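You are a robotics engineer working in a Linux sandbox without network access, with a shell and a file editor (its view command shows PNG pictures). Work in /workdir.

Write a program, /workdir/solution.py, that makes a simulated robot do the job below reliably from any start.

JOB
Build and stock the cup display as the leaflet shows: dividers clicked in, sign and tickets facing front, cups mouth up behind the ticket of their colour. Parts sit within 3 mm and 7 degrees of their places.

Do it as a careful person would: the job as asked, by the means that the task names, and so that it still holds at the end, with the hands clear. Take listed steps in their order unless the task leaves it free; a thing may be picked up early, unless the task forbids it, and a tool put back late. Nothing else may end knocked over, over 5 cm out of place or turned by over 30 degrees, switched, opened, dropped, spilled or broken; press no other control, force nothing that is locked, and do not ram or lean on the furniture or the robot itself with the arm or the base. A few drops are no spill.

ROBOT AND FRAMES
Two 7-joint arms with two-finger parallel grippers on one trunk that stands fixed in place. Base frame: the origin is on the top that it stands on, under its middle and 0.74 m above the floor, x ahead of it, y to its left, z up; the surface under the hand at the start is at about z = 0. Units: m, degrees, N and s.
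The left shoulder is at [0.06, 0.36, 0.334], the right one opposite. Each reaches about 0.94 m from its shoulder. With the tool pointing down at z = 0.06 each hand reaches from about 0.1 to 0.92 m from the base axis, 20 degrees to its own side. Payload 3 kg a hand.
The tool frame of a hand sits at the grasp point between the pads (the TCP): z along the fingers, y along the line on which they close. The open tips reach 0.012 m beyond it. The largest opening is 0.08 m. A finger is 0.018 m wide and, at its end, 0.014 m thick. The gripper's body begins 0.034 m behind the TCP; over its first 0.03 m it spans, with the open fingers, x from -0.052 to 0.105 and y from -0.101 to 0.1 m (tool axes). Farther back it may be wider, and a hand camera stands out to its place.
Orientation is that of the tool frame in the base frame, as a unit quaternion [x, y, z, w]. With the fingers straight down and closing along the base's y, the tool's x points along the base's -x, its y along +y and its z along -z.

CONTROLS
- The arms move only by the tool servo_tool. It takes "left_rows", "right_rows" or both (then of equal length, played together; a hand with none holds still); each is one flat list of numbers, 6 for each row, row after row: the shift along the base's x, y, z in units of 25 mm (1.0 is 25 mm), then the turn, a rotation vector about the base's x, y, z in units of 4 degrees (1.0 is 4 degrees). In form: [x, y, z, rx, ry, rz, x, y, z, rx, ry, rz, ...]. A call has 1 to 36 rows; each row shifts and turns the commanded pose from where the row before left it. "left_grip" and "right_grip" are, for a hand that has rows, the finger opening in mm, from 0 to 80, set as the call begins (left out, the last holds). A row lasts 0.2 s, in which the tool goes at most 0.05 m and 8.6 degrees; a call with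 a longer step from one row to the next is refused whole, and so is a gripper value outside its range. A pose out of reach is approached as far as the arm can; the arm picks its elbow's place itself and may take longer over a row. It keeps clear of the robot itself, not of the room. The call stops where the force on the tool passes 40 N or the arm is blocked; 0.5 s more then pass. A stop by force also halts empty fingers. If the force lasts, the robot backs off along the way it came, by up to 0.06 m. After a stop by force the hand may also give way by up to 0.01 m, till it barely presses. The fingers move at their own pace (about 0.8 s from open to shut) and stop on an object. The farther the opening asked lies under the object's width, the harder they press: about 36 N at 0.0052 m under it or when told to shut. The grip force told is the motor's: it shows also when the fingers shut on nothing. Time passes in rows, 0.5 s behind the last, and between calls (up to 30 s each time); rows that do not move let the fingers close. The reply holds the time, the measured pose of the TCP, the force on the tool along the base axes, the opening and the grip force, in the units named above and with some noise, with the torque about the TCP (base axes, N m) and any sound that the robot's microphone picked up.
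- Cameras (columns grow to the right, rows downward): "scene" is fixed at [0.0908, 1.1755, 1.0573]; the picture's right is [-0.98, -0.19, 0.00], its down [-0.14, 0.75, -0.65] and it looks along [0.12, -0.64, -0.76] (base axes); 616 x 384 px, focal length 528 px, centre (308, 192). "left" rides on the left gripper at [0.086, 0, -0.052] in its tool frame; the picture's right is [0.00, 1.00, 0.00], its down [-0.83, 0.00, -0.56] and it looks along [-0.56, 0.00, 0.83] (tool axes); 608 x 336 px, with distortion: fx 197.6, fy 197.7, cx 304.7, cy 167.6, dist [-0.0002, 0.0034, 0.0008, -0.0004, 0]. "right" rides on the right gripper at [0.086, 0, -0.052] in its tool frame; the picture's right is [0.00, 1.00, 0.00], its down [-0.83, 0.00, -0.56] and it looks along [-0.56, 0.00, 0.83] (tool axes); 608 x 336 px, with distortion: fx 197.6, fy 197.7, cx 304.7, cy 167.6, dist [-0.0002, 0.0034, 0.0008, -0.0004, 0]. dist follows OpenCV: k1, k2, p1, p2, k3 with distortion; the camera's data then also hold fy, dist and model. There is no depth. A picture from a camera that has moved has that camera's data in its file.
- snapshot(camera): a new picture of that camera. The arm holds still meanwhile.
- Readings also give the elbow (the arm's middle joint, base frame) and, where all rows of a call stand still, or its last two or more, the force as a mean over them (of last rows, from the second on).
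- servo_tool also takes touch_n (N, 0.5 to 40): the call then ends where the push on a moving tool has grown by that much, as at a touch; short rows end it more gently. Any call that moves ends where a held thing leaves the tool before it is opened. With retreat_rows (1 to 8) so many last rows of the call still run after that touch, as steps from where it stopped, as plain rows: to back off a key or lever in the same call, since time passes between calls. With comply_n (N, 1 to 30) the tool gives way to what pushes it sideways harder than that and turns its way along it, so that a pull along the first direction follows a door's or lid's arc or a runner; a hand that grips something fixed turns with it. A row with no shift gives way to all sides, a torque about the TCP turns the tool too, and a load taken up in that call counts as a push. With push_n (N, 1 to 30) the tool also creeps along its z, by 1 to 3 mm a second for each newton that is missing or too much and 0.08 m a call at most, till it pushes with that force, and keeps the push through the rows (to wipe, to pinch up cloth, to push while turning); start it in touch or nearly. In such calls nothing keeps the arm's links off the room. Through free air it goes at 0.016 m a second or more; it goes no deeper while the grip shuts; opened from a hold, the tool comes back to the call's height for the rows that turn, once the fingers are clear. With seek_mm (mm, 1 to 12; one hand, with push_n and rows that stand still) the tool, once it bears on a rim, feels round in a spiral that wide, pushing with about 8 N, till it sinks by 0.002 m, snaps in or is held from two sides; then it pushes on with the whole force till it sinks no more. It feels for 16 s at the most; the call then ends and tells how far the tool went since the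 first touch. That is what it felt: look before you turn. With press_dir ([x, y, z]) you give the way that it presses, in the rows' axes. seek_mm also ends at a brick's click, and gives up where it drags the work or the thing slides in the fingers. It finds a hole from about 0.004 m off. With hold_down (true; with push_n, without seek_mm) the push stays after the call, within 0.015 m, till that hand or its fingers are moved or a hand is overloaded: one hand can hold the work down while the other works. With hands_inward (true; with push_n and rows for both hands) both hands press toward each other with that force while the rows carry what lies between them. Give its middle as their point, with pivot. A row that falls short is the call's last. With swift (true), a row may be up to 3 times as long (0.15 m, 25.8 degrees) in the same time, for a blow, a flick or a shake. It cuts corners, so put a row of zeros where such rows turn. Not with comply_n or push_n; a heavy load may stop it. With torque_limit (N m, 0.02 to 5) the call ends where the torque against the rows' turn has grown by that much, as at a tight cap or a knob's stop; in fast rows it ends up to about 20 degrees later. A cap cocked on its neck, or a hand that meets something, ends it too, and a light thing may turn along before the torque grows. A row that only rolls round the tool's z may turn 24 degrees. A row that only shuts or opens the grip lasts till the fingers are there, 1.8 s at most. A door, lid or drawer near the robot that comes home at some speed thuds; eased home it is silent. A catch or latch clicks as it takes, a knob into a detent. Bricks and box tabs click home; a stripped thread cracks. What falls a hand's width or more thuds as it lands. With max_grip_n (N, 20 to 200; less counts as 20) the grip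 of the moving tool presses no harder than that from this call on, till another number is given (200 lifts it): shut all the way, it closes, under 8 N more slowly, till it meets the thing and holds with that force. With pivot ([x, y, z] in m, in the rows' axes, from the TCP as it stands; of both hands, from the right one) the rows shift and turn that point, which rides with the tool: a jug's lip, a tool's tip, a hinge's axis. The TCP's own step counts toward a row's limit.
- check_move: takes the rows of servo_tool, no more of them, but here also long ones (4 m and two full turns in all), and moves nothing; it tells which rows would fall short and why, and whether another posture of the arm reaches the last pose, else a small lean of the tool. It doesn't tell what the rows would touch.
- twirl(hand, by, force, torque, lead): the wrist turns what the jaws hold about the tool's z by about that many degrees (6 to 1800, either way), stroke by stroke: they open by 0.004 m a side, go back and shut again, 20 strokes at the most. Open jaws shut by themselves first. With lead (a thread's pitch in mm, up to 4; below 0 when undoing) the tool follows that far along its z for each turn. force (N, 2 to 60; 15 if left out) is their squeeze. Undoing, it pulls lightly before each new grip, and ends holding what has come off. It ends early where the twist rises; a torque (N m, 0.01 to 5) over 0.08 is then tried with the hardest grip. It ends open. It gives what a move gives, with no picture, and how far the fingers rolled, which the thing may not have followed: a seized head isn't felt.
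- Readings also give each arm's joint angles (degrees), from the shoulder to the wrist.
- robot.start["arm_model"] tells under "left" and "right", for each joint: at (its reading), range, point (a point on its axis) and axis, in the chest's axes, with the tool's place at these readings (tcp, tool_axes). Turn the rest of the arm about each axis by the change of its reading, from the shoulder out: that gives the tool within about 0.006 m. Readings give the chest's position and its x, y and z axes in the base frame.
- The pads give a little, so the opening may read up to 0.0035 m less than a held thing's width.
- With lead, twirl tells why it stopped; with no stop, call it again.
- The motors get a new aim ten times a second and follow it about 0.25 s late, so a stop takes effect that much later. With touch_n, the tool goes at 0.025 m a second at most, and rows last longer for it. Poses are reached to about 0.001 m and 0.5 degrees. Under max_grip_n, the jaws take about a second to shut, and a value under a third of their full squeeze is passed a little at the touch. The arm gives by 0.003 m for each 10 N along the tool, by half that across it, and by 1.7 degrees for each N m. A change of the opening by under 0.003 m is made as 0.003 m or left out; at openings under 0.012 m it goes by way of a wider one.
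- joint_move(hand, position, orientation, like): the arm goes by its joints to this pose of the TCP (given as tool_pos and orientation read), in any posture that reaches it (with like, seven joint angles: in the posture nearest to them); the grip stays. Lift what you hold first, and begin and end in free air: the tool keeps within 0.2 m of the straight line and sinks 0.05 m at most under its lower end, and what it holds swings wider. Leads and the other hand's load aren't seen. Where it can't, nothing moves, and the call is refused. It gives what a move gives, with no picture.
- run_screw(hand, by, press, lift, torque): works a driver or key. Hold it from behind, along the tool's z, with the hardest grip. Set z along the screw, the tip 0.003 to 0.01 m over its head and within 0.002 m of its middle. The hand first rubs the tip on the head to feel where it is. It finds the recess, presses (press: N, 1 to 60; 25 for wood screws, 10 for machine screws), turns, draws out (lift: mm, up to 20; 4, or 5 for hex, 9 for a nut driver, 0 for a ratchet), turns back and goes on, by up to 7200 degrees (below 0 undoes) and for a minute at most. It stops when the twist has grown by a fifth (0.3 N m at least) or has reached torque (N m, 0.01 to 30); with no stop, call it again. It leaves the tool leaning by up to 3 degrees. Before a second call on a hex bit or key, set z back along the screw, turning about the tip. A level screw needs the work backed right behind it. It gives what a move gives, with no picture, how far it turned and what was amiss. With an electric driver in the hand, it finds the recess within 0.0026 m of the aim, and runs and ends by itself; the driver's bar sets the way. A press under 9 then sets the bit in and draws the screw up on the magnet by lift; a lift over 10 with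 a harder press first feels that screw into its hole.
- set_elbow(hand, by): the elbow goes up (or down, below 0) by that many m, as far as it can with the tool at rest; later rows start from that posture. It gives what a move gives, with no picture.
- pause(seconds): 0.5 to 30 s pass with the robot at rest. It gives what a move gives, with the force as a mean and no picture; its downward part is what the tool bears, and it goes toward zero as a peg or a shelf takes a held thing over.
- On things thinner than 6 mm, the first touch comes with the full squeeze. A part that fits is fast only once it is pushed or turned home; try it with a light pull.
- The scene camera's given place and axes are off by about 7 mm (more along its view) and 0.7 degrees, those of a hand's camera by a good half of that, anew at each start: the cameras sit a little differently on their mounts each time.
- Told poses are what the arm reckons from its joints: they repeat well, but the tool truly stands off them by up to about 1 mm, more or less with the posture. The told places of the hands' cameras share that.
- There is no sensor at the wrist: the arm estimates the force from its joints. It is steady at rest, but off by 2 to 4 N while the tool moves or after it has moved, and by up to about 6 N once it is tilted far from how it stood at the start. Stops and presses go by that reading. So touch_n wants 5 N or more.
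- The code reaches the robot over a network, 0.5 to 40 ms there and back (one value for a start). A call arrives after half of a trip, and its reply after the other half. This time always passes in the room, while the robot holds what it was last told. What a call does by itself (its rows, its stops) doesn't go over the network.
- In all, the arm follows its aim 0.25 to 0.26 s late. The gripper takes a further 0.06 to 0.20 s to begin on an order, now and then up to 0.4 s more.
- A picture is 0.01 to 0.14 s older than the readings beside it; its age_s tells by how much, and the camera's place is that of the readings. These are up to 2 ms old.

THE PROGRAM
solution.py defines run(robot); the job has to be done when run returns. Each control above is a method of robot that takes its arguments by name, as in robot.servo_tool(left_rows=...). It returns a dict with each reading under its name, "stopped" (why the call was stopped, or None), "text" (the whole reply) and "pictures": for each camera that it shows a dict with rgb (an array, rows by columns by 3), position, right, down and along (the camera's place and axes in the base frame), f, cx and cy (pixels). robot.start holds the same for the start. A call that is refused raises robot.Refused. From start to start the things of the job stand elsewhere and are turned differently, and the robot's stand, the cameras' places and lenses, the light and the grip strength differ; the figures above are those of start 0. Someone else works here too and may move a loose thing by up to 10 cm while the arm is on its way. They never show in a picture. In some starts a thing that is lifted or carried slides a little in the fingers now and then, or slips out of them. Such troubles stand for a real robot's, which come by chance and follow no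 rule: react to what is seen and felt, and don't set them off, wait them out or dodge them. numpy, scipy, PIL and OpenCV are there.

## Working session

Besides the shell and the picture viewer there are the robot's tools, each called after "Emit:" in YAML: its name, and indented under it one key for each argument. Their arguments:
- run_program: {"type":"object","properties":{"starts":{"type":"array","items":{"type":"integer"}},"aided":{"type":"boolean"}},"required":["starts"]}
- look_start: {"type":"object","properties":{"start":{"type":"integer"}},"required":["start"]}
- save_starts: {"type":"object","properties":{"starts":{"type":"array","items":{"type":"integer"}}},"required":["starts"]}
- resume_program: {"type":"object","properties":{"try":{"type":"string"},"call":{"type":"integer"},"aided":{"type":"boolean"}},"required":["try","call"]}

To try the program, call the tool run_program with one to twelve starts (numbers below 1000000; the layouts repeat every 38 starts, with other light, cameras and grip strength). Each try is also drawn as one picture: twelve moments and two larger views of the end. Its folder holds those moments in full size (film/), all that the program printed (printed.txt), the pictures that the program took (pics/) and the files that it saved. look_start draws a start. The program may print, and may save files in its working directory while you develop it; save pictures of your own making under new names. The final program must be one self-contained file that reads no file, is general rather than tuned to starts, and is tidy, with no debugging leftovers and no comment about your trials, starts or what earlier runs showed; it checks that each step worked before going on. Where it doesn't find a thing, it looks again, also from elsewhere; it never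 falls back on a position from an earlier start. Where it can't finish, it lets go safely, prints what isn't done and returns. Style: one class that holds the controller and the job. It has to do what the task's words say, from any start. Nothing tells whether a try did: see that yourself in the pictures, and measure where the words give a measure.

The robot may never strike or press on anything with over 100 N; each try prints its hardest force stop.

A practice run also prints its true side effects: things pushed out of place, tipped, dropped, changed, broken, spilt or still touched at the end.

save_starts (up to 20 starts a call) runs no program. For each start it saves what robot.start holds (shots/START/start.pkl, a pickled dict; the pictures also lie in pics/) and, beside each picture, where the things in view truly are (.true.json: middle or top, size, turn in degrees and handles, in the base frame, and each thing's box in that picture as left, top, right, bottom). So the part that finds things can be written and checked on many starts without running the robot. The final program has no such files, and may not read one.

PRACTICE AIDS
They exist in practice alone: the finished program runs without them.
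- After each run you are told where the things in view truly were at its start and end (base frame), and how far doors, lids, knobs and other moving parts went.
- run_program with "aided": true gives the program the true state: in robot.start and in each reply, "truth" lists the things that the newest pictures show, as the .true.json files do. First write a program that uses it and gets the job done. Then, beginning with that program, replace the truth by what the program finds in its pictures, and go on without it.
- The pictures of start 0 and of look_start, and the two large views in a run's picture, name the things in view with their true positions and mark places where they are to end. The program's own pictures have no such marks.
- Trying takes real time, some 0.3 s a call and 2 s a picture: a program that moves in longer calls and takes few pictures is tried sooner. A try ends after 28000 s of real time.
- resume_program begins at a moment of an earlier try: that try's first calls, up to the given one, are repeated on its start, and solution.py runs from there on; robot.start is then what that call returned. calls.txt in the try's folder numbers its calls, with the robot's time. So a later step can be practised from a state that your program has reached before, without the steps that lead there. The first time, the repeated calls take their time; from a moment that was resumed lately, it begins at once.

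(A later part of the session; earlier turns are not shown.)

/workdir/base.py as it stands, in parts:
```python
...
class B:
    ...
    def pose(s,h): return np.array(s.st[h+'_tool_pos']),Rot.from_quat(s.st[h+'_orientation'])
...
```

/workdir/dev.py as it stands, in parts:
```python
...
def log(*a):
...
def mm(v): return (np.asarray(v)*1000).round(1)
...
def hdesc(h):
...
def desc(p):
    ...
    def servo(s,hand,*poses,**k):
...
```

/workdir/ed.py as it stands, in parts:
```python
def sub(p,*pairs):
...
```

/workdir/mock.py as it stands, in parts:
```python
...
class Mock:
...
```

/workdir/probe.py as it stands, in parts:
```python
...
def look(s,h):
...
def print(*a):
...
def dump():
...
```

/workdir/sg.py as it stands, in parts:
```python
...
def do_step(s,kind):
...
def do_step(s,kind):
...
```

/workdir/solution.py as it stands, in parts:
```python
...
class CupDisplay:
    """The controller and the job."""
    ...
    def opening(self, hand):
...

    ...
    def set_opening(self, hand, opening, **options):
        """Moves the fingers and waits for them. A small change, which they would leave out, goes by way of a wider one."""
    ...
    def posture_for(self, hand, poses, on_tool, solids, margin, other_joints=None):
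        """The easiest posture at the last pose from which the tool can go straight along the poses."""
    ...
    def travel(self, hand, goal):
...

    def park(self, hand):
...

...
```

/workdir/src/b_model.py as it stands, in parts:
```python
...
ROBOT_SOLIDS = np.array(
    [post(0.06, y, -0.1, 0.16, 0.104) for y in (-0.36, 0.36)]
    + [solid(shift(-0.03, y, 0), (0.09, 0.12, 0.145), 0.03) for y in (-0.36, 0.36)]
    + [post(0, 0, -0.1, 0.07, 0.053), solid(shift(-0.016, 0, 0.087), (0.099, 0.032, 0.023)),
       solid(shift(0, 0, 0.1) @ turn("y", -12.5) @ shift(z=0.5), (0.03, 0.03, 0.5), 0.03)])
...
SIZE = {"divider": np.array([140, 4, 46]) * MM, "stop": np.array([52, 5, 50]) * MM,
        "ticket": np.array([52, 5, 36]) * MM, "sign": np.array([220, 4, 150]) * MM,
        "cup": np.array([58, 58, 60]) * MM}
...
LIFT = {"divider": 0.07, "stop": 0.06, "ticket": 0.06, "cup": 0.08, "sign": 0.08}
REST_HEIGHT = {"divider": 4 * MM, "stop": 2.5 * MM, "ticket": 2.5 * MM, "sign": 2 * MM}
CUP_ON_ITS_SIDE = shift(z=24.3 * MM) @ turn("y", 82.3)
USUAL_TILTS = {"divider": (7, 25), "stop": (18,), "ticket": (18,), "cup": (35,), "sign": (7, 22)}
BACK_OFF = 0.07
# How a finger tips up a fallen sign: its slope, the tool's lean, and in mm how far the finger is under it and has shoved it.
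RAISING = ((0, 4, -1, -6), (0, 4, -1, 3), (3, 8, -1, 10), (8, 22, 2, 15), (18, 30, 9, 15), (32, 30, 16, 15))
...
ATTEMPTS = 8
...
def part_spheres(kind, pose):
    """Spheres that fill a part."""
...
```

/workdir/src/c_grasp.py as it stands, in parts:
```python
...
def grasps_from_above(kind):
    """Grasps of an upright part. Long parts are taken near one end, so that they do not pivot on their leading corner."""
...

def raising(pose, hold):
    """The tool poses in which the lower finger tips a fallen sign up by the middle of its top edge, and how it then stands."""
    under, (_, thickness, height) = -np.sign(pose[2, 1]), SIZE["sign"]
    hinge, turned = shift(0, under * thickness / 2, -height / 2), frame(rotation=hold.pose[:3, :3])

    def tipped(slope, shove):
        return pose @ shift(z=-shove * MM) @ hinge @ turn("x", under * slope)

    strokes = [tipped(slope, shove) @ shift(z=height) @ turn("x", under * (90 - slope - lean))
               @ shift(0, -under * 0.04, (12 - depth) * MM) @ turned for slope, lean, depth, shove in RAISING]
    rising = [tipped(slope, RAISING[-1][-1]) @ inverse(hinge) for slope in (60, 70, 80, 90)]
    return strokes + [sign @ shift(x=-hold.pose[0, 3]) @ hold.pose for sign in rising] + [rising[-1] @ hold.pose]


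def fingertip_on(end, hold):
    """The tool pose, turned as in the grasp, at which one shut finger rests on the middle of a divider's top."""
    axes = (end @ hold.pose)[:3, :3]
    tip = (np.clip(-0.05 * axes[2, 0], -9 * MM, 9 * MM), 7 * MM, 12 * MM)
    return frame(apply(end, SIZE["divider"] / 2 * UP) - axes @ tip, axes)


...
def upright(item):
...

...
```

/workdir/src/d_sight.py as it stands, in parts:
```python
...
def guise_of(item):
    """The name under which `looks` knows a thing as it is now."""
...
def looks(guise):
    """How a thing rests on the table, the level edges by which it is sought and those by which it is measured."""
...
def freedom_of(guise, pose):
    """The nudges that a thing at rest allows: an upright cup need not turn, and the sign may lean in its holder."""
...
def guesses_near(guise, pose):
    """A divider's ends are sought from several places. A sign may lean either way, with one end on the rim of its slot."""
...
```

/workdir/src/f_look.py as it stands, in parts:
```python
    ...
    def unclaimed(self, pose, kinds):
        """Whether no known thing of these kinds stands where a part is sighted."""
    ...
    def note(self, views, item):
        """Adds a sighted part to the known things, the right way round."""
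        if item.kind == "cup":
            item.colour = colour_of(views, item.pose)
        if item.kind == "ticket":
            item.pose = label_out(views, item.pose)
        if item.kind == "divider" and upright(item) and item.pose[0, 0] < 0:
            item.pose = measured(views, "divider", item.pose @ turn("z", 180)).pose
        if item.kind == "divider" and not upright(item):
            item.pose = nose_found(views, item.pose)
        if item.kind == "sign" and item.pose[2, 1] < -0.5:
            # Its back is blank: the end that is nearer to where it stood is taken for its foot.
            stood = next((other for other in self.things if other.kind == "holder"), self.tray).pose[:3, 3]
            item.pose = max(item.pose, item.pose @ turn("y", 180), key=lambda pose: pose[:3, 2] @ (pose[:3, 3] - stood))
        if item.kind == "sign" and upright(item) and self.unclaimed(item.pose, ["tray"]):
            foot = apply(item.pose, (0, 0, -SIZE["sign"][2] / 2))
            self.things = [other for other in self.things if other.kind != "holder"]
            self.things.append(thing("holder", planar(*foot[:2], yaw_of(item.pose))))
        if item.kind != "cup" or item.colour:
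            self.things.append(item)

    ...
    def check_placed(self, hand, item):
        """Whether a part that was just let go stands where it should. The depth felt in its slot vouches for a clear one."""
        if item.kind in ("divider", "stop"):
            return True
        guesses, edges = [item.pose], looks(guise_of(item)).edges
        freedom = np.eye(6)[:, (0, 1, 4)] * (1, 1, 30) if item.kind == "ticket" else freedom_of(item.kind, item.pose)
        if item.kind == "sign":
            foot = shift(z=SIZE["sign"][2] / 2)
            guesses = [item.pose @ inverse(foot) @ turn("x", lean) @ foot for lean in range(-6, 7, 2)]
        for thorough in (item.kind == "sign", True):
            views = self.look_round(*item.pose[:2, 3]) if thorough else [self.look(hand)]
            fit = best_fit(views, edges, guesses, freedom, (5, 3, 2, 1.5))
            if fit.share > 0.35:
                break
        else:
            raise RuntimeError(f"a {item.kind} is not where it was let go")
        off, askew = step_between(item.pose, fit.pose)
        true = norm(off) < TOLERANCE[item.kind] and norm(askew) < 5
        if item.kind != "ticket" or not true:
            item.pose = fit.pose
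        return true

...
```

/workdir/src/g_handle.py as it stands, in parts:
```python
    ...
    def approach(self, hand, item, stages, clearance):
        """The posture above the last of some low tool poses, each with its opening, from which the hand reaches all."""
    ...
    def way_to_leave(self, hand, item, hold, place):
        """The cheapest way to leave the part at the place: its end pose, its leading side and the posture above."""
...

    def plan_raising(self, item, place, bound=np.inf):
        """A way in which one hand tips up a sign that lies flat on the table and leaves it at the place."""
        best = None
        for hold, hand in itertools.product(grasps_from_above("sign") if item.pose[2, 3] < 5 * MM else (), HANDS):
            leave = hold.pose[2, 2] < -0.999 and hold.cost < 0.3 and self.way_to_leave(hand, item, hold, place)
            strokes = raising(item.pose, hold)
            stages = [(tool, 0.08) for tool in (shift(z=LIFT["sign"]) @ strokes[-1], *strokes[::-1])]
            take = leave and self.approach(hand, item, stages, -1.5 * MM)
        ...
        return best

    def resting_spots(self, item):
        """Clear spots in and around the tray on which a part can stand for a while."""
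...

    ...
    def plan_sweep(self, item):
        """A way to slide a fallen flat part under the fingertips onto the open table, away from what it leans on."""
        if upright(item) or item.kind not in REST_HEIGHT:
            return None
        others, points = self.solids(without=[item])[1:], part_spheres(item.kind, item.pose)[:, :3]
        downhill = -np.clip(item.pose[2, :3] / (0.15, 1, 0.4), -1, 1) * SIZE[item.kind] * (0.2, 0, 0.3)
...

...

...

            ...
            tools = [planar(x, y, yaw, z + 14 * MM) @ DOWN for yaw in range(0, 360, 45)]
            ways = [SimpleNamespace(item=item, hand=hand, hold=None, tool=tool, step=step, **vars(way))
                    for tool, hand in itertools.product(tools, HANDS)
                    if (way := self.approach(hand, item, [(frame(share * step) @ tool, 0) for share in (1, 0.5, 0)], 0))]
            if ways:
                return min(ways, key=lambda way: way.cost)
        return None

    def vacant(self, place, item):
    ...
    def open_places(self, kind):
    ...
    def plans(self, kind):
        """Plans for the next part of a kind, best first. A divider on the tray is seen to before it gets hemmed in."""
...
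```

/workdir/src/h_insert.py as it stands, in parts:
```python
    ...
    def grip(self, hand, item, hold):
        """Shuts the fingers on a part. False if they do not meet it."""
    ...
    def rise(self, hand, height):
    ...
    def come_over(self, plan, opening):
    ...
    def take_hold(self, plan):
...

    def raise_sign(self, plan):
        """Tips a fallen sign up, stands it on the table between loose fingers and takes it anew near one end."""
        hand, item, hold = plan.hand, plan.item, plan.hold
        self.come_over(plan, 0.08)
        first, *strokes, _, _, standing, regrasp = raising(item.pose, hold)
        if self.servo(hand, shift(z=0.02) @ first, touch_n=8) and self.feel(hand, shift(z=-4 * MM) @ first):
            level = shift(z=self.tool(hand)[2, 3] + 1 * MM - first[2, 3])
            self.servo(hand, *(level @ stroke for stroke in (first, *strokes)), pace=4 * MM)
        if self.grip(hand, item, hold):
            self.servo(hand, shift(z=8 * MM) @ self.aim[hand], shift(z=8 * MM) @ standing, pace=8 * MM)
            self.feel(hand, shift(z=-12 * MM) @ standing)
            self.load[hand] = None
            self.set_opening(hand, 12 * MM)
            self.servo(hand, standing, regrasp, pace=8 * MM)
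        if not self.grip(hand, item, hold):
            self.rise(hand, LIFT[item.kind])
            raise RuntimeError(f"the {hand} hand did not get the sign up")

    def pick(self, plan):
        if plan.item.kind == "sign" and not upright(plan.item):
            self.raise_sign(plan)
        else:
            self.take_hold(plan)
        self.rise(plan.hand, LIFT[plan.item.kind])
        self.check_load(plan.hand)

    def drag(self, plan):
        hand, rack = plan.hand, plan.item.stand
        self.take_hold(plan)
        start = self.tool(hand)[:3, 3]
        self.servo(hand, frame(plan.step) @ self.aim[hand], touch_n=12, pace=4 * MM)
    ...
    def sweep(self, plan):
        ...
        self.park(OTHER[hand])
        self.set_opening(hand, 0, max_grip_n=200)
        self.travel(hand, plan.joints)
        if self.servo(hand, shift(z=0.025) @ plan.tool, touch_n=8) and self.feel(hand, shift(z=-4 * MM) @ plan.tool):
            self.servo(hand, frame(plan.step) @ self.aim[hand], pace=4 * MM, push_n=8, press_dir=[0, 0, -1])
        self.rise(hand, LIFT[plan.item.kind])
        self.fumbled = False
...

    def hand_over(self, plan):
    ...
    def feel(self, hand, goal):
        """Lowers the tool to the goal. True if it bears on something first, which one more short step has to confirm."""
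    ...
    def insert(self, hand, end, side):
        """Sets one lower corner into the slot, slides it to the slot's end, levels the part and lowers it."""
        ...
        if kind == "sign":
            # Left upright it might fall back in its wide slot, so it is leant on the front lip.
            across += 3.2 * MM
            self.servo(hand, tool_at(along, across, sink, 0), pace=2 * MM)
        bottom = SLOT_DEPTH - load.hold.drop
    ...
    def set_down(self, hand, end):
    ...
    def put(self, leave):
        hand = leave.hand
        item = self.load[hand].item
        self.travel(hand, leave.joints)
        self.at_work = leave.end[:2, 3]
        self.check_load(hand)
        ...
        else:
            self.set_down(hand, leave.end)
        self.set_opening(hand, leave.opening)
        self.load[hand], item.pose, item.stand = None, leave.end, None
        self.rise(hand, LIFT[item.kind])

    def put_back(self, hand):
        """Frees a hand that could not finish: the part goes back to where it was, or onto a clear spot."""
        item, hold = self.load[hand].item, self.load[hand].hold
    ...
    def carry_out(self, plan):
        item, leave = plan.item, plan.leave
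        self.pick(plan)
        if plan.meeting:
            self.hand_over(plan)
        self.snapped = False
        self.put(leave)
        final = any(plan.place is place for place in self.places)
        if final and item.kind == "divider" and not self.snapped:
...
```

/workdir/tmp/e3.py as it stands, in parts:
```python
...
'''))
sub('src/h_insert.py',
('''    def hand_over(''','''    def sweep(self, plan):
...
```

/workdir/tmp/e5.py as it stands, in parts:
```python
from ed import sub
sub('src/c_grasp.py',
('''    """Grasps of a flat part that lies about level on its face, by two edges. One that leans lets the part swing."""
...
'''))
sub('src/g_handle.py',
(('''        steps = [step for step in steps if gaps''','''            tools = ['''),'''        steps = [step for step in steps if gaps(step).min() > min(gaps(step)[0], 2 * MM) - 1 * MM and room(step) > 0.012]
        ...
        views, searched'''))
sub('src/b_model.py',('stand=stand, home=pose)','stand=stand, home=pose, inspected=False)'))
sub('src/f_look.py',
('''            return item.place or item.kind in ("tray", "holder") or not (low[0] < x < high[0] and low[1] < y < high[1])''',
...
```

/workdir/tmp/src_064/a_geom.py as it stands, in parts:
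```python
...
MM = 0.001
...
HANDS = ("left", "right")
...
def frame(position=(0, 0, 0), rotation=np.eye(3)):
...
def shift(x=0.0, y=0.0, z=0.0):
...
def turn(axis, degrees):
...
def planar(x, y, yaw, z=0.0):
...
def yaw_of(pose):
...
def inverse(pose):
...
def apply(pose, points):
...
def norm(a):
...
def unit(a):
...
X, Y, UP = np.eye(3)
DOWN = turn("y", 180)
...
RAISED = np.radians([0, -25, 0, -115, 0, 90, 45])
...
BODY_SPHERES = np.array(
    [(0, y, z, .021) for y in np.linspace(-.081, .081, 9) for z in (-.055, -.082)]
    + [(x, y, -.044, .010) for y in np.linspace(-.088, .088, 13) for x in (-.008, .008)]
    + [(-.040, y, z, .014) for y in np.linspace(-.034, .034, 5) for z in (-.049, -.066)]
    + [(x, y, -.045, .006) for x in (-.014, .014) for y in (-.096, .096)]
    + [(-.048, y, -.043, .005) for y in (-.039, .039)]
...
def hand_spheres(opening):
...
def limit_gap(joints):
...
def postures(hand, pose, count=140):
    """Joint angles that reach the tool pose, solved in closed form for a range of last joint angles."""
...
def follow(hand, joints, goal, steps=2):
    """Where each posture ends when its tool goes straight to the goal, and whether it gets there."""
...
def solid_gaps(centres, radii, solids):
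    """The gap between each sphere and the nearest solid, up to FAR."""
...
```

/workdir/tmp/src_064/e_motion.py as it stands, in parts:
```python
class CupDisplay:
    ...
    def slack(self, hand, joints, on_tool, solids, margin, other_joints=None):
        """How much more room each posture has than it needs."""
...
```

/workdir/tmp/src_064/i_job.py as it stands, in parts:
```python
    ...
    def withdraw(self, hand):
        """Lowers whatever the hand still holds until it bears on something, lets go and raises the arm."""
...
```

```bash
cd /workdir && python3 - <<'E'
from ed import sub
sub('src/b_model.py',(('# How a finger tips up','SAG ='),'''HOLDER_TOP, WEDGE_OPENING, WEDGE_SLOPE = 18 * MM, 44 * MM, 62
LEAN_ON = 3 * MM  # left upright, the sign might fall back in its wide slot, so its top is taken this far to the front
'''),(', "sign": 2 * MM}\nCUP_ON','}\nCUP_ON'))
sub('src/c_grasp.py',(('def raising(','def fingertip_on'),'''def raising(pose, hold, holder):
    """The tool poses in which the jaws come to the raised top edge of a fallen sign, swing it up and stand it on its holder."""
    under, (_, thickness, height) = -np.sign(pose[2, 1]), SIZE["sign"]
    angle, hinge = under * (WEDGE_SLOPE - np.degrees(np.arcsin(pose[2, 2]))), shift(z=20 * MM - height / 2)
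    rim = shift(hold.pose[0, 3], under * thickness / 2, height / 2)
    wedge = (pose @ rim @ turn("x", angle) @ shift(0, under * (3 * MM - WEDGE_OPENING / 2), 3 * MM)
             @ frame(rotation=hold.pose[:3, :3]))
    swings = [frame((pose @ hinge @ turn("x", share * angle) @ inverse(hinge) @ rim - pose @ rim)[:3, 3] + share * 0.03 * UP)
              for share in (0.25, 0.5, 0.75, 1)]
    standing = holder @ shift(0, 13 * MM, HOLDER_TOP + height / 2) @ hold.pose
    return [wedge @ shift(z=-0.03), wedge, *(swing @ wedge for swing in swings), shift(z=0.035) @ standing, standing]


'''))
sub('src/g_handle.py',(('    def plan_raising','    def resting_spots'),'''    def holder_under(self, sign):
        """The holder's pose, if a fallen sign lies with its foot on it."""
        lying_on = not upright(sign) and not self.unclaimed(sign.pose @ shift(z=-0.02 * (sign.pose[2, 2] > -0.05) - 0.03), ["holder"])
        return next((item.pose for item in self.things if item.kind == "holder"), None) if lying_on else None

    def plan_raising(self, item, place, bound=np.inf):
        """A way in which one hand wedges a fallen sign whose top edge is off the table, raises it and leaves it at the place."""
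        best, holder = None, self.holder_near(item)
        raised = holder is not None and apply(item.pose, SIZE["sign"] / 2 * UP)[2] > HOLDER_TOP - 2 * MM
        for hold, hand in itertools.product(grasps_from_above("sign") if raised else (), HANDS):
            leave = hold.pose[2, 2] < -0.999 and hold.opening > 0.015 and self.way_to_leave(hand, item, hold, place)
            strokes = raising(item.pose, hold, holder)
            stages = [(tool, WEDGE_OPENING) for tool in (shift(z=LIFT["sign"]) @ strokes[-1], *strokes[::-1])]
            take = leave and self.approach(hand, item, stages, -2 * MM)
            if take and hold.cost + take.cost + leave.cost < bound:
                bound = hold.cost + take.cost + leave.cost
                best = SimpleNamespace(item=item, place=place, hand=hand, hold=hold, joints=take.joints,
                                       meeting=None, leave=leave, cost=bound)
        return best

'''),(('    def holder_under','    def plan_raising'),'''    def holder_near(self, sign):
        """The holder's pose, if the sign has fallen and lies over it."""
        poses = [item.pose for item in self.things if item.kind == "holder" and not upright(sign)]
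        return next((pose for pose in poses if norm(pose[:2, 3] - sign.pose[:2, 3]) < 0.11), None)

'''),
('''        if upright(item) or item.kind not in REST_HEIGHT:
            return None
''','''        if upright(item) or item.kind not in REST_HEIGHT:
            return self.plan_shove(item) if item.kind == "sign" else None
'''),
('''            ways = [SimpleNamespace(item=item, hand=hand, hold=None, tool=tool, step=step, **vars(way))
                    for tool, hand in itertools.product(tools, HANDS)
                    if (way := self.approach(hand, item, [(frame(share * step) @ tool, 0) for share in (1, 0.5, 0)], 0))]
            if ways:
                return min(ways, key=lambda way: way.cost)
        return None
''','''            if way := self.way_to_slide(item, tools, step, 0):
                return way
        return None

    def plan_shove(self, sign):
        """A way to push a fallen sign by its top edge so far over its holder that this edge swings up from the table."""
        holder, (x, y, z) = self.holder_near(sign), apply(sign.pose, (SIZE["sign"] / 2 + 15 * MM) * UP)
        if holder is None or z > 10 * MM or sign.pose[2, 2] > -0.05:
            return None
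        back = -unit(sign.pose[:3, 2] * (1, 1, 0))
        step = back * (abs((inverse(holder) @ sign.pose)[1, 3]) - 11 * MM) / max(abs(back @ holder[:3, 1]), 0.7)
        if solid_gaps(part_spheres("sign", frame(step) @ sign.pose)[:, :3], 0.0, self.fixtures[1:]).min() < -5 * MM:
            return None
        tools = [planar(x, y, yaw_of(sign.pose) + yaw, 14 * MM) @ DOWN for yaw in (90, -90)]
        return self.way_to_slide(sign, tools, step, 0.08)

    def way_to_slide(self, item, tools, step, opening):
        ways = [SimpleNamespace(item=item, hand=hand, hold=None, tool=tool, step=step, opening=opening, **vars(way))
                for tool, hand in itertools.product(tools, HANDS)
                if (way := self.approach(hand, item, [(frame(share * step) @ tool, opening) for share in (1, 0.5, 0)], 0))]
        return min(ways, key=lambda way: way.cost, default=None)
'''))
sub('src/h_insert.py',(('    def raise_sign','    def pick('),'''    def raise_sign(self, plan):
        """Wedges a fallen sign's top edge between the jaws, swings it up, stands it between loose fingers and takes it anew."""
        hand, item, hold = plan.hand, plan.item, plan.hold
        self.come_over(plan, WEDGE_OPENING)
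        holder = self.holder_near(item)
        before, wedge, *swing, standing = raising(item.pose, hold, holder)
        self.servo(hand, before, touch_n=8)
        self.servo(hand, wedge, touch_n=8, pace=3 * MM)
        self.set_opening(hand, 0, max_grip_n=200)
        for tool in swing if self.opening(hand) > hold.width else ():
            self.servo(hand, tool, pace=6 * MM)
        if self.grip(hand, item, hold):
            self.feel(hand, standing)
            self.load[hand], item.pose = None, holder @ looks("sign").rest
            self.set_opening(hand, 12 * MM)
            self.servo(hand, standing, pace=3 * MM)
        if not self.grip(hand, item, hold):
            self.set_opening(hand, WEDGE_OPENING)
            self.rise(hand, LIFT[item.kind])
            raise RuntimeError(f"the {hand} hand did not get the sign up")

    def reseat_sign(self, plan):
        """Eases a sign that leans too far in its slot and sets it down again."""
        hand, tool = plan.hand, plan.leave.end @ shift(y=LEAN_ON) @ plan.hold.pose
        self.take_hold(plan)
        self.servo(hand, shift(z=6 * MM) @ self.aim[hand], shift(z=6 * MM) @ tool, pace=2 * MM)
        self.feel(hand, shift(z=-3 * MM) @ tool)
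        self.let_go(plan.leave)

'''),
('''        self.set_opening(hand, 0, max_grip_n=200)
        self.travel(hand, plan.joints)
        if self.servo(hand, shift(z=0.025) @ plan.tool, touch_n=8) and self.feel(hand, shift(z=-4 * MM) @ plan.tool):
            self.servo(hand, frame(plan.step) @ self.aim[hand], pace=4 * MM, push_n=8, press_dir=[0, 0, -1])
''','''        self.set_opening(hand, plan.opening, max_grip_n=200)
        self.travel(hand, plan.joints)
        if self.servo(hand, shift(z=0.025) @ plan.tool, touch_n=8) and self.feel(hand, shift(z=-6 * MM) @ plan.tool):
            end = frame(plan.step) @ self.aim[hand]
            if plan.opening:
                self.servo(hand, shift(z=0.5 * MM) @ end, frame(-0.1 * plan.step) @ end, touch_n=10, pace=4 * MM)
            else:
                self.servo(hand, end, pace=4 * MM, push_n=8, press_dir=[0, 0, -1])
'''),
('''            # Left upright it might fall back in its wide slot, so it is leant on the front lip.
            across += 3.2 * MM
''','''            across += LEAN_ON
'''),
('''            self.set_down(hand, leave.end)
        self.set_opening(hand, leave.opening)
''','''            self.set_down(hand, leave.end)
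        self.let_go(leave)

    def let_go(self, leave):
        hand, item = leave.hand, self.load[leave.hand].item
        self.set_opening(hand, leave.opening)
'''),
('''        item = self.load[hand].item
        self.travel(hand, leave.joints)
''','''        self.travel(hand, leave.joints)
'''),
('''        self.pick(plan)
        if plan.meeting:
            self.hand_over(plan)
        self.snapped = False
        self.put(leave)
''','''        if item.kind == "sign" and (np.abs(item.pose - leave.end)[:3, 3] < (0.01, 3 * MM, 2 * MM)).all():
            self.reseat_sign(plan)
        else:
            self.pick(plan)
            if plan.meeting:
                self.hand_over(plan)
            self.snapped = False
            self.put(leave)
'''))
sub('src/f_look.py',(('        guesses, edges = [item.pose]','        for thorough'),'''        guesses, edges = guesses_near(item.kind, item.pose), looks(guise_of(item)).edges
        freedom = np.eye(6)[:, (0, 1, 4)] * (1, 1, 30) if item.kind == "ticket" else freedom_of(item.kind, item.pose)
'''))
E
grep -n "def known" -A6 src/d_sight.py; grep -n "^def hand_spheres" -A12 src/a_geom.py; grep -n "^DOWN" src/a_geom.py
./build.sh dev.py; cat > sg3.py <<'E'
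import sys,pickle,glob,time; sys.path.insert(0,'/workdir')
from solution import *
import solution as S, mock
def load(f):
    k=int(f.split('start')[1].split('/')[0])%38
    s=CupDisplay(mock.Mock(S,k)); vars(s).update(pickle.load(open(f,'rb'))); s.park('left'); s.park('right')
    # cups into the tray
    for p in s.places:
        t=next((t for t in s.things if t.kind==p.kind and t.colour==p.colour and not t.place and p.kind!='sign'),None)
        if t and not p.item: t.pose,t.place,t.stand,p.item=p.pose,p,None,t
    return s,next(t for t in s.things if t.kind=='sign')
def why(s,sg):
    solids=np.array(s.solids(without=[sg])); H=s.holder_near(sg)
    for hold,hand in itertools.product([h for h in grasps_from_above('sign') if h.pose[2,2]<-.999 and h.cost<.3],HANDS):
        leave=s.way_to_leave(hand,sg,hold,s.places[-1]); st=raising(sg.pose,hold,H); sp=hand_spheres(WEDGE_OPENING)
        g=[int(solid_gaps(apply(t,sp[:,:3]),sp[:,3],solids).min()*1e3) for t in st]
        r=[int(solid_gaps(apply(t,sp[:,:3]),sp[:,3],ROBOT_SOLIDS).min()*1e3) for t in st]
        ik=''.join('x' if s.posture_for(hand,[t],BODY_SPHERES,solids,-.01,RAISED) else '.' for t in st)
        print('    ',hand[0],hdesc(hold),'cam',hold.pose[0,0].round(),'leave',bool(leave),g,min(r),ik)
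for f in sys.argv[1:]:
    if f=='-v': continue
    s,sg=load('/workdir/runs/065_start'+f+'.pkl'); t0=time.time()
    for _ in range(2):
        p=next(filter(None,s.plans('sign')),None)
        if p and not p.hold:
            print(f,'shove',p.hand,mm(p.step),'c%.1f'%p.cost); P=frame(p.step*.9)@sg.pose
            sg.pose=planar(*P[:2,3],yaw_of(P),.02)@turn('x',-90)
        else:
            print(f,desc(p),round(time.time()-t0))
            if not p or '-v' in sys.argv: why(s,sg)
            break
E
ls runs/065*/state_*; python3 sg3.py 139/state_499 153/state_684 164/state_460 141/state_426 132/state_432 114/state_441
```

```text
142:    def known(rest, sought, edges=None, yaws=(0, 180), variants=(np.eye(4), turn("z", 180)), merit=0.6):
143-        return SimpleNamespace(rest=rest, sought=moved(sought, rest), edges=sought if edges is None else edges,
144-                               yaws=np.arange(*yaws, 0.2 / np.abs(sought[:, :2]).max()), variants=variants, merit=merit)
145-
146-    if guise == "tray":
147-        slots = [rectangle(SLOT_ROW[card] / MM, lane / MM, 18.3, 2.3, 25.8)
148-                 for card in ("stop", "ticket") for lane in LANES.values()]
133:def hand_spheres(opening):
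134-    finger = FINGER_SPHERES + (0, opening / 2, 0, 0)
135-    return np.vstack([BODY_SPHERES, finger, finger * (1, -1, 1, 1)])
136-
137-
138-LINK_OFFSETS = np.array([turn("x", 90 * twist) @ shift(a, 0, d) for a, d, twist in LINKS])
139-
140-
141-def link_frames(hand, joints):
142-    """Axes and origins of the seven links and the tool for each row of joint angles."""
143-    angles = np.c_[np.atleast_2d(joints), np.full(np.size(joints) // 7, -HAND_MOUNT)].T[..., None]
144-    cos, sin, mirror = np.cos(angles), np.sin(angles), MIRROR[hand]
145-    poses = np.repeat(LINK_OFFSETS[:, None], angles.shape[1], 1)
83:DOWN = turn("y", 180)
runs/065_start114/state_441.pkl
runs/065_start114/state_485.pkl
runs/065_start116/state_453.pkl
runs/065_start132/state_432.pkl
runs/065_start132/state_485.pkl
runs/065_start134/state_403.pkl
runs/065_start139/state_499.pkl
runs/065_start139/state_553.pkl
runs/065_start141/state_426.pkl
runs/065_start141/state_481.pkl
runs/065_start153/state_398.pkl
runs/065_start153/state_484.pkl
runs/065_start153/state_684.pkl
runs/065_start153/state_732.pkl
runs/065_start164/state_460.pkl
runs/065_start164/state_515.pkl
runs/065_start164/state_570.pkl
139/state_499 shove left [61.3  3.4  0. ] c0.8
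139/state_499 sign  [400.9 739.2] l w4 lean0 at[70,0,60] op20 to [382.7 430.2] side1 c1.9 1
153/state_684 shove left [80.6 18.7  0. ] c2.4
153/state_684 sign  [416.5 616.9] l w4 lean0 at[-70,0,60] op20 to [383.1 330.3] side-1 c3.1 1
164/state_460 shove right [ 67.4 -12.9   0. ] c1.2
164/state_460 sign  [413.5 330.5] r w4 lean0 at[-70,0,60] op20 to [383.   30.1] side-1 c1.0 0
141/state_426 shove right [60.6 -0.3  0. ] c0.8
141/state_426 sign  [383.1 228.7] r w4 lean0 at[70,0,60] op20 to [383.2 -69.4] side1 c1.0 1
132/state_432 sign  [430.1 468.9] l w4 lean0 at[70,0,60] op20 to [383.1 330.1] side1 c3.3 0
114/state_441 None 0
     l w4 lean0 at[70,0,60] op20 cam -1.0 leave True [30, 30, 30, 30, 30, 30, 30, 30] 30 xxxxxxxx
     r w4 lean0 at[70,0,60] op20 cam -1.0 leave False [30, 30, 30, 30, 30, 30, 30, 30] 30 ........
     l w4 lean0 at[70,0,60] op20 cam 1.0 leave True [30, 30, 30, 30, 30, 30, 30, 30] 30 xxxxxxxx
     r w4 lean0 at[70,0,60] op20 cam 1.0 leave False [30, 30, 30, 30, 30, 30, 30, 30] 30 ........
     l w4 lean0 at[-70,0,60] op20 cam -1.0 leave True [0, -19, 5, 30, 30, 30, 30, 30] 30 ..xxxxxx
     r w4 lean0 at[-70,0,60] op20 cam -1.0 leave True [0, -19, 5, 30, 30, 30, 30, 30] 30 x.x.....
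     l w4 lean0 at[-70,0,60] op20 cam 1.0 leave True [0, -19, 5, 30, 30, 30, 30, 30] 30 ..xxxxxx
     r w4 lean0 at[-70,0,60] op20 cam 1.0 leave True [0, -19, 5, 30, 30, 30, 30, 30] 30 x.x.....
```

```bash
cd /workdir && sed -i 's/\[1, 3\]) - 11 \* MM)/[1, 3]) - 15 * MM)/' src/g_handle.py && for p in 139:498.7 132:431.8 164:459.5 153:684.1 141:425.8 116:452.7; do s=${p%:*}; t=${p#*:}; echo $s $(grep -n " $t" runs/065_start$s/calls.txt | cut -c1-100); done; head -3 runs/065_start139/calls.txt | cut -c1-200; tail -25 probe.py
cat > sg4.py <<'E'
# resumed sign recovery
import pickle,glob
LIMIT=1e9; ATTEMPTS=4
def say_truth(s,tag,h):
    s.look(h); t=[t for t in s.truth if t.kind=='sign']
    log('    T',tag,*([mm(t[0].pose[:3,3]),t[0].raw] if t else ['unseen']),'tool',mm(s.tool(h)[:3,3]),mm(s.opening(h)),'F',np.round(s.now[h+'_ft_force']).astype(int))
_rs=CupDisplay.raise_sign
def raise_sign(s,p):
    sv,so=CupDisplay.servo,CupDisplay.set_opening; depth=[0]
    def watched(f,name):
        def g(s,h,*a,**k):
            depth[0]+=1
            try:
                r=f(s,h,*a,**k)
                if depth[0]==1 and a and s.tool(h)[2,3]<.23: say_truth(s,f'{name} {r}',h)
                return r
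            finally: depth[0]-=1
        return g
    CupDisplay.servo,CupDisplay.set_opening=watched(sv,'servo'),watched(so,'open')
    try: _rs(s,p)
    finally: CupDisplay.servo,CupDisplay.set_opening=sv,so
CupDisplay.raise_sign=raise_sign
def run(robot):
    t=robot.start['time_s']; f=min(glob.glob('/workdir/runs/065*/state_*.pkl'),key=lambda f:abs(float(f.split('_')[-1][:-4])-t)); log('RESUME',t,f)
    s=CupDisplay(robot)
    if 'left_tool_pos' not in s.now: s.now=robot.pause(seconds=.5)
    vars(s).update(pickle.load(open(f,'rb'))); s.at_work=next(t for t in s.things if t.kind=='sign').pose[:2,3]
    try: s.do_step('sign')
    except Exception: log('CRASH',_tb.format_exc())
    for h in HANDS: s.withdraw(h)
    log('end',s.now['time_s'],'open',len(s.open_places('sign'))); dump()
E
./build.sh dev.py probe.py sg4.py; python3 -c "import solution"
```

```text
139 330:330 498.7 s servo_tool
132 289:289 431.8 s servo_tool 290:290 431.8 s snapshot
164 336:336 459.5 s servo_tool 337:337 459.5 s snapshot
153 429:429 684.1 s servo_tool 430:430 684.1 s snapshot
141 302:302 425.8 s servo_tool 303:303 425.8 s snapshot
116 293:293 452.7 s servo_tool 294:294 452.7 s snapshot
1 2.0 s joint_move
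2 4.9 s joint_move
3 6.4 s servo_tool
def carry_out(s,p):
    if s.now['time_s']>LIMIT: raise SystemExit(LAST['keys'])
    log(f"[{s.now['time_s']:.0f}s {_time.time()-T0:.0f}r]",desc(p)); return _co(s,p)
CupDisplay.carry_out=carry_out
_sweep=CupDisplay.sweep
def sweep(s,p):
    log(f"[{s.now['time_s']:.0f}s {_time.time()-T0:.0f}r] SWEEP",p.item.kind,mm(p.item.pose[:3,3]),p.item.pose[:3,2].round(2),p.hand,mm(p.step)); return _sweep(s,p)
CupDisplay.sweep=sweep
_ft=CupDisplay.follow_tray
def follow_tray(s,v):
    p=s.tray.pose; _ft(s,v)
    if s.tray.pose is not p: log('    TRAY',mm(p[:2,3]),'->',mm(s.tray.pose[:2,3]),'%.1f'%yaw_of(s.tray.pose))
CupDisplay.follow_tray=follow_tray
def run(robot):
    s=CupDisplay(robot); LAST['s']=s
    try:
        s.run()
    except BaseException: log('CRASH',_tb.format_exc()[-700:])
    dump(); log('end',s.now['time_s'],round(_time.time()-T0),'placed',sum(bool(p.item) for p in s.places))
_fs=fallen_sightings
def fallen_sightings(views,name,spot,radius):
    r=_fs(views,name,spot,radius)
    log('     ','far' if radius>.1 else 'close',name,len(views),mm(spot).round(),[(mm(f.pose[:3,3]).round().astype(int).tolist(),int(np.degrees(np.arccos(np.clip(f.pose[2,2],-1,1)))),round(float(f.merit),2)) for f in r[:1]])
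    for m in META[-len(views):] if views else []: m['fall']=(name,list(spot),radius,len(META)); m['raw']=list(SEEN.values())
    return r
```

Emit:
resume_program:
  try: "065_start139"
  call: 330
  aided: true

```text
start 139: the program ran to its end; ended at 810 s after 267 calls; force stops 0; side effects: none; picture: runs/066_start139/film.png
truly, at the start (base frame, m): front stop middle [0.203, 0.227, 0.03], turned -94.0 degrees; red price ticket middle [0.149, 0.163, 0.023], turned -94.0 degrees; small red cup middle [0.334, 0.16, 0.03], turned -84.0 degrees; small red cup middle [0.45, 0.056, 0.03], turned -113.0 degrees; front stop middle [0.197, 0.16, 0.03], turned -94.0 degrees; yellow price ticket middle [0.144, 0.095, 0.023], turned -94.0 degrees; small yellow cup middle [0.346, 0.082, 0.03], turned -86.0 degrees; small yellow cup middle [0.483, 0.275, 0.03], turned -98.0 degrees; front stop middle [0.192, 0.092, 0.03], turned -94.0 degrees; green price ticket middle [0.155, 0.231, 0.023], turned -94.0 degrees; small green cup middle [0.35, 0.248, 0.03], turned -40.0 degrees; small green cup middle [0.477, 0.181, 0.03], turned -71.0 degrees; header sign middle [0.414, 0.741, 0.08], turned -87.0 degrees; lane divider middle [0.218, 0.616, 0.023], turned -82.0 degrees; lane divider middle [0.299, 0.661, 0.023], turned -90.0 degrees; lane divider middle [0.253, 0.696, 0.023], turned -88.0 degrees
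truly, at the end (base frame, m): front stop middle [0.203, 0.227, 0.03], turned -94.0 degrees; red price ticket middle [0.149, 0.163, 0.023], turned -94.0 degrees; small red cup middle [0.334, 0.16, 0.03], turned -84.0 degrees; small red cup middle [0.45, 0.056, 0.03], turned -113.0 degrees; front stop middle [0.197, 0.16, 0.03], turned -94.0 degrees; yellow price ticket middle [0.144, 0.095, 0.023], turned -94.0 degrees; small yellow cup middle [0.346, 0.082, 0.03], turned -86.0 degrees; small yellow cup middle [0.483, 0.275, 0.03], turned -98.0 degrees; front stop middle [0.192, 0.092, 0.03], turned -94.0 degrees; green price ticket middle [0.155, 0.231, 0.023], turned -94.0 degrees; small green cup middle [0.35, 0.248, 0.03], turned -40.0 degrees; small green cup middle [0.477, 0.181, 0.03], turned -71.0 degrees; header sign middle [0.439, 0.733, 0.019], turned -96.0 degrees; lane divider middle [0.302, 0.395, 0.029], turned -90.0 degrees; lane divider middle [0.302, 0.465, 0.03], turned -90.0 degrees; lane divider middle [0.302, 0.325, 0.029], turned -90.0 degrees
```

```bash
cd /workdir; cut -c1-170 runs/066_start139/log.txt | head -70
```

```text
RESUME 496.8 /workdir/runs/065_start139/state_499.pkl
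[497s 509r] SWEEP sign [345.7 736.2  12.6] [-0.99 -0.05 -0.14] left [57.3  3.1  0. ]
    feel True left 4.4 [(-0.1, 5)]
  RECOVER 516s None  [('l', array([307.6, 733.9,  91.9]), np.float64(79.8))]
      far sign 3 [346. 736.] [([394, 740, 21], 89, 0.97)]
      close sign 3 [394. 740.] [([395, 740, 21], 89, 0.97)]
    truth sign None [396. 740.  19.] (-87.0, 90) off 50.9 now 2.2
    missing []
[558s 591r] sign  [395.2 739.9] l w4 lean0 at[70,0,60] op20 to [382.7 430.2] side1 c1.8
  seen sign [-1.6,2.0,-2.0] y0 t90 share 0.83
    T servo True [396. 740.  19.] (-87.0, 90) tool [316.5 807.9  56.9] 43.7 F [0 0 1]
    T servo True [396. 740.  19.] (-87.0, 90) tool [330.9 809.2  31.1] 43.7 F [1 0 0]
    T open None [416. 738.  19.] (-90.0, 90) tool [330.9 809.2  31. ] 0.0 F [1 0 0]
    T open None [416. 738.  19.] (-90.0, 90) tool [330.9 809.2  31. ] 0.0 F [1 0 0]
    T open None [416. 738.  19.] (-90.0, 90) tool [330.9 809.2  31. ] 0.0 F [1 0 0]
    T open None [416. 738.  19.] (-90.0, 90) tool [330.9 809.2  31. ] 0.0 F [1 0 0]
    T open None [416. 738.  19.] (-90.0, 90) tool [330.9 809.2  31. ] 0.0 F [1 0 0]
    T open None [416. 738.  19.] (-90.0, 90) tool [330.9 809.2  31. ] 44.2 F [1 0 0]
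    T servo True [416. 738.  19.] (-90.0, 90) tool [331.3 809.   50.8] 44.2 F [1 0 1]
    T servo True [416. 738.  19.] (-90.0, 90) tool [331.7 809.  110.5] 44.2 F [ 0  0 -1]
SAY Setback: the left hand did not get the sign up.
  RECOVER 597s Setback: the left hand did not get the sign up.  [('l', array([331.7, 809. , 110.5]), np.float64(44.2))]
      far sign 3 [394. 742.] [([415, 737, 21], 89, 0.97)]
      close sign 3 [415. 737.] [([415, 738, 21], 89, 0.97)]
    truth sign None [416. 738.  19.] (-90.0, 90) off 22.4 now 2.1
    missing []
[637s 693r] sign  [415.4 737.6] l w4 lean0 at[70,0,60] op20 to [382.7 430.2] side1 c1.8
  seen sign [-1.5,2.0,-1.5] y0 t90 share 0.75
    T servo True [416. 738.  19.] (-90.0, 90) tool [341.3 809.7  56.7] 43.9 F [1 0 1]
    T servo True [416. 738.  19.] (-90.0, 90) tool [355.1 810.2  30.7] 43.9 F [1 0 0]
    T open None [425. 736.  20.] (-92.0, 86) tool [355.6 810.3  33.3] 13.0 F [1 0 5]
    T servo True [449. 733.  18.] (-96.0, 80) tool [359.1 810.3  73.1] 0.0 F [0 0 1]
    T servo True [449. 733.  18.] (-96.0, 80) tool [372.8 809.7 113.4] 0.0 F [0 1 0]
    T servo True [449. 733.  18.] (-96.0, 80) tool [394.3 809.7 148.3] 0.0 F [ 1 -1  0]
    T servo True [449. 733.  18.] (-96.0, 80) tool [422.3 810.2 176.9] 0.0 F [-1  0  0]
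    T servo True [449. 733.  18.] (-96.0, 80) tool [400.6 811.7 188.8] 0.0 F [ 0 -1 -1]
    T open None [449. 733.  18.] (-96.0, 80) tool [400.6 811.7 188.8] 0.0 F [ 0 -1 -1]
    T open None [449. 733.  18.] (-96.0, 80) tool [400.6 811.7 188.8] 0.0 F [ 0 -1 -1]
    T open None [449. 733.  18.] (-96.0, 80) tool [400.6 811.7 188.8] 0.0 F [ 0 -1 -1]
    T open None [449. 733.  18.] (-96.0, 80) tool [400.6 811.7 188.8] 0.0 F [ 0 -1 -1]
    T open None [449. 733.  18.] (-96.0, 80) tool [400.6 811.7 188.8] 43.9 F [ 0 -1 -1]
    T servo True [449. 733.  18.] (-96.0, 80) tool [400.7 811.2 208.9] 43.9 F [-1  0 -1]
SAY Setback: the left hand did not get the sign up.
  RECOVER 693s Setback: the left hand did not get the sign up.  [('l', array([401. , 810.7, 269.8]), np.float64(43.9))]
      far sign 3 [414. 740.] [([448, 733, 18], 79, 0.9)]
      close sign 3 [448. 733.] [([448, 732, 18], 79, 0.9)]
    truth sign None [449. 733.  18.] (-96.0, 80) off 35.2 now 1.2
    missing []
[734s 824r] SWEEP sign [448.  732.5  17.7] [ 0.98 -0.11 -0.17] left [-14.7   1.6   0. ]
    feel True left 4.6 [(0.0, 4)]
  RECOVER 757s Setback: the left hand did not get the sign up.  [('l', array([521.8, 724. ,  92.5]), np.float64(79.8))]
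      far sign 3 [448. 732.] [([438, 733, 21], 89, 0.97)]
      close sign 3 [438. 733.] [([438, 733, 21], 89, 0.97)]
    truth sign None [439. 733.  19.] (-96.0, 90) off 9.1 now 2.1
    missing []
end 810.0 open 1
```

```bash
cd /workdir && python3 - <<'E'
from ed import sub
sub('src/b_model.py',('HOLDER_TOP, WEDGE_OPENING, WEDGE_SLOPE = 18 * MM, 44 * MM, 62\n','HOLDER_TOP, WEDGE_OPENING = 17 * MM, 44 * MM\n'))
sub('src/c_grasp.py',(('def raising(','def fingertip_on'),'''def raising(pose, hold, holder):
    """The tool poses in which the open jaws get under a fallen sign's top edge and lift it, and those in which the shut
    jaws swing the sign up and stand it on its holder."""
    under, (_, thickness, height) = -np.sign(pose[2, 1]), SIZE["sign"]
    lying, hinge = np.degrees(np.arcsin(pose[2, 2])), shift(z=0.03 - height / 2)

    def at(slope, lean, aside, up=0.0):
        rim = shift(z=up) @ pose @ hinge @ turn("x", under * (slope - lying)) @ shift(hold.pose[0, 3], under * thickness / 2, height - 0.03)
        return rim @ turn("x", under * (90 - slope - lean)) @ shift(0, -under * aside, 2 * MM) @ frame(rotation=hold.pose[:3, :3])

    gap, standing = WEDGE_OPENING / 2, holder @ shift(0, 13 * MM, HOLDER_TOP + height / 2) @ hold.pose
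    under_it = at(lying, 34, gap - 2 * MM)
    return ([under_it @ shift(z=-0.03), under_it, at(lying + 1, 36, gap), at(lying + 6, 42, gap), at(lying + 12, 47, gap)],
            [at(lying + 26, 47, 6 * MM, 5 * MM), at(50, 40, 0, 0.02), at(70, 20, 0, 0.035), shift(z=0.035) @ standing, standing])


'''))
sub('src/g_handle.py',('''            strokes = raising(item.pose, hold, holder)
''','''            strokes = sum(raising(item.pose, hold, holder), [])
'''))
sub('src/h_insert.py',(('        before, wedge, *swing','        if self.grip(hand, item, hold):\n            self.feel(hand, standing)'),'''        (before, under, *lifting), (*swing, standing) = raising(item.pose, hold, holder)
        self.servo(hand, before, touch_n=8)
        self.servo(hand, under, touch_n=8, pace=3 * MM)
        self.servo(hand, *lifting, pace=3 * MM)
        self.set_opening(hand, 0, max_grip_n=200)
        for tool in swing if self.opening(hand) > hold.width / 2 else ():
            self.servo(hand, tool, pace=6 * MM)
'''))
sub('src/f_look.py',(('            # Its back is blank','        if item.kind == "sign" and upright(item) and'),'''            # Its back is blank, but it can only have come to lie on its face by toppling to the front.
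            item.pose = min(item.pose, item.pose @ turn("y", 180), key=lambda pose: pose[0, 2])
'''))
sub('sg3.py',("st=raising(sg.pose,hold,H)","st=sum(raising(sg.pose,hold,H),[])"),(",.02)@turn",",.019)@turn"))
E
./build.sh dev.py; python3 sg3.py 139/state_499 153/state_684 164/state_460 141/state_426 132/state_432 114/state_441 | cut -c1-150
```

```text
139/state_499 shove left [57.3  3.1  0. ] c0.8
139/state_499 sign  [397.3 739. ] l w4 lean0 at[70,0,60] op20 to [382.7 430.2] side1 c2.0 1
153/state_684 shove left [76.7 17.8  0. ] c1.6
153/state_684 sign  [413.  616.1] l w4 lean0 at[70,0,60] op20 to [383.1 330.3] side1 c3.1 0
164/state_460 shove right [ 63.5 -12.1   0. ] c1.2
164/state_460 None 0
     l w4 lean0 at[70,0,60] op20 cam -1.0 leave True [26, 1, 4, 8, 13, 30, 30, 30, 30, 30] 30 xxxxx.xxxx
     r w4 lean0 at[70,0,60] op20 cam -1.0 leave True [26, 1, 4, 8, 13, 30, 30, 30, 30, 30] 30 ..........
     l w4 lean0 at[70,0,60] op20 cam 1.0 leave True [26, 1, 4, 8, 13, 30, 30, 30, 30, 30] 30 xxxxx.xxxx
     r w4 lean0 at[70,0,60] op20 cam 1.0 leave True [26, 1, 4, 8, 13, 30, 30, 30, 30, 30] 30 ..........
     l w4 lean0 at[-70,0,60] op20 cam -1.0 leave True [26, 1, 4, 8, 13, 30, 30, 30, 30, 30] 30 .x....xxxx
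     r w4 lean0 at[-70,0,60] op20 cam -1.0 leave True [26, 1, 4, 8, 13, 30, 30, 30, 30, 30] 30 xxxx..xxxx
     l w4 lean0 at[-70,0,60] op20 cam 1.0 leave True [26, 1, 4, 8, 13, 30, 30, 30, 30, 30] 30 .x....xxxx
     r w4 lean0 at[-70,0,60] op20 cam 1.0 leave True [26, 1, 4, 8, 13, 30, 30, 30, 30, 30] 30 xxxx..xxxx
141/state_426 shove right [56.6 -0.3  0. ] c0.8
141/state_426 sign  [379.5 228.7] r w4 lean0 at[-70,0,60] op20 to [383.2 -69.4] side-1 c1.5 0
132/state_432 None 0
     l w4 lean0 at[70,0,60] op20 cam -1.0 leave True [30, 26, 28, 30, 30, 30, 30, 30, 30, 30] 30 xxxxxxxxxx
     r w4 lean0 at[70,0,60] op20 cam -1.0 leave False [30, 26, 28, 30, 30, 30, 30, 30, 30, 30] 30 ..........
     l w4 lean0 at[70,0,60] op20 cam 1.0 leave True [30, 30, 30, 30, 30, 30, 30, 30, 30, 30] 30 xxxxxxxxxx
     r w4 lean0 at[70,0,60] op20 cam 1.0 leave False [30, 30, 30, 30, 30, 30, 30, 30, 30, 30] 30 ..........
     l w4 lean0 at[-70,0,60] op20 cam -1.0 leave True [-6, -25, -24, -23, -18, -1, 30, 30, 30, 30] 30 ......xxxx
     r w4 lean0 at[-70,0,60] op20 cam -1.0 leave True [-6, -25, -24, -23, -18, -1, 30, 30, 30, 30] 30 x....xx...
     l w4 lean0 at[-70,0,60] op20 cam 1.0 leave True [-6, -25, -24, -23, -18, -1, 30, 30, 30, 30] 30 ......xxxx
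     r w4 lean0 at[-70,0,60] op20 cam 1.0 leave True [-6, -25, -24, -23, -18, -1, 30, 30, 30, 30] 30 x....xx...
114/state_441 None 0
     l w4 lean0 at[70,0,60] op20 cam -1.0 leave True [30, 30, 30, 30, 30, 30, 30, 30, 30, 30] 30 xxxxxxxxxx
     r w4 lean0 at[70,0,60] op20 cam -1.0 leave False [30, 30, 30, 30, 30, 30, 30, 30, 30, 30] 30 ..........
     l w4 lean0 at[70,0,60] op20 cam 1.0 leave True [30, 30, 30, 30, 30, 30, 30, 30, 30, 30] 30 xxxxxxxxxx
     r w4 lean0 at[70,0,60] op20 cam 1.0 leave False [30, 30, 30, 30, 30, 30, 30, 30, 30, 30] 30 ..........
     l w4 lean0 at[-70,0,60] op20 cam -1.0 leave True [-3, -22, -22, -21, -17, 0, 30, 30, 30, 30] 30 ......xxxx
     r w4 lean0 at[-70,0,60] op20 cam -1.0 leave True [-3, -22, -22, -21, -17, 0, 30, 30, 30, 30] 30 x....xx...
     l w4 lean0 at[-70,0,60] op20 cam 1.0 leave True [-3, -22, -22, -21, -17, 0, 30, 30, 30, 30] 30 ......xxxx
     r w4 lean0 at[-70,0,60] op20 cam 1.0 leave True [-3, -22, -22, -21, -17, 0, 30, 30, 30, 30] 30 x....xx...
```

```bash
cd /workdir && grep -n "^def follow" -A26 src/a_geom.py; cat > sg5.py <<'E'
import sys; sys.argv=sys.argv[:1]
from sg3 import *
for f in ('132/state_432','114/state_441'):
    s,sg=load('/workdir/runs/065_start'+f+'.pkl'); H=s.holder_near(sg); solids=np.array(s.solids(without=[sg]))
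    for hold in [h for h in grasps_from_above('sign') if h.pose[2,2]<-.999 and h.cost<.3 and h.pose[0,3]>0]:
        st=sum(raising(sg.pose,hold,H),[]); poses=[shift(z=.08)@st[-1],*st[::-1]]; poses+=[shift(z=.04)@poses[-1],shift(z=.08)@poses[-1]]
        q=postures('left',poses[0]); q=q[(limit_gap(q)>.05)&(q[:,3]<-.7)]; out=[len(q)]
        for p in poses[1:]:
            q,ok=follow('left',q,p); a=ok.sum(); lg=limit_gap(q)>.04; b=(ok&lg).sum(); q=q[ok&lg&(q[:,3]<-.65)]
            if not len(q): out.append((a,b,0)); break
            sl=s.slack('left',q,BODY_SPHERES,solids,-.01,RAISED); q=q[sl>0]; out.append((int(a),int(b),len(q)))
            if not len(q): break
        print(f,hold.pose[0,0].round(),out)
E
python3 sg5.py
```

```text
219:def follow(hand, joints, goal, steps=2):
220-    """Where each posture ends when its tool goes straight to the goal, and whether it gets there."""
221-    joints = np.array(joints, ndmin=2)
222-    sign = MIRROR[hand][1]
223-    for left in [*range(steps, 0, -1), 1, 1]:
224-        axes, origins = link_frames(hand, joints)
225-        spin = cross(axes[:, -1].swapaxes(1, 2), goal[:3, :3].T).sum(1) / 2
226-        error = np.hstack([goal[:3, 3] - origins[:, -1], 0.3 * spin])
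227-        pivots = sign * axes[:, :7, :, 2]
228-        jacobian = np.concatenate([cross(pivots, origins[:, -1:] - origins[:, :7]), 0.3 * pivots], 2)
229-        damped = jacobian.transpose(0, 2, 1) @ jacobian + 1e-4 * np.eye(6)
230-        joints = joints + (jacobian @ np.linalg.solve(damped, error[..., None] / left))[..., 0]
231-    return joints, norm(error) < 0.5 * MM
232-
233-
234-# ---------------------------------------------------------------- distances
235-
236-def solid(pose, half, rounding=0.0):
237-    """A box whose upright edges may be rounded, as one row of numbers that ends with its bounds."""
238-    extent = np.abs(pose[:3, :3]) @ half
239-    return np.r_[inverse(pose)[:3].ravel(), half, rounding, pose[:3, 3] - extent, pose[:3, 3] + extent]
240-
241-
242-def post(x, y, bottom, top, radius):
243-    return solid(shift(x, y, (bottom + top) / 2), (radius, radius, (top - bottom) / 2), radius)
244-
245-
132/state_432 -1.0 [83, (55, 55, 55), (55, 55, 55), (36, 36, 36), (14, 10, 10), (10, 7, 6), (6, 6, 4), (4, 4, 4), (4, 4, 4), (4, 4, 4), (4, 4, 4), (4, 2, 0)]
132/state_432 1.0 [84, (56, 56, 56), (56, 56, 56), (32, 30, 30), (12, 12, 12), (12, 8, 6), (6, 6, 6), (6, 6, 6), (6, 6, 6), (6, 6, 6), (6, 6, 6), (6, 6, 2), (2, 2, 0)]
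114/state_441 -1.0 [83, (60, 60, 60), (60, 60, 60), (30, 18, 18), (np.int64(6), np.int64(0), 0)]
114/state_441 1.0 [81, (58, 58, 58), (58, 58, 58), (31, 31, 19), (np.int64(4), np.int64(0), 0)]
```

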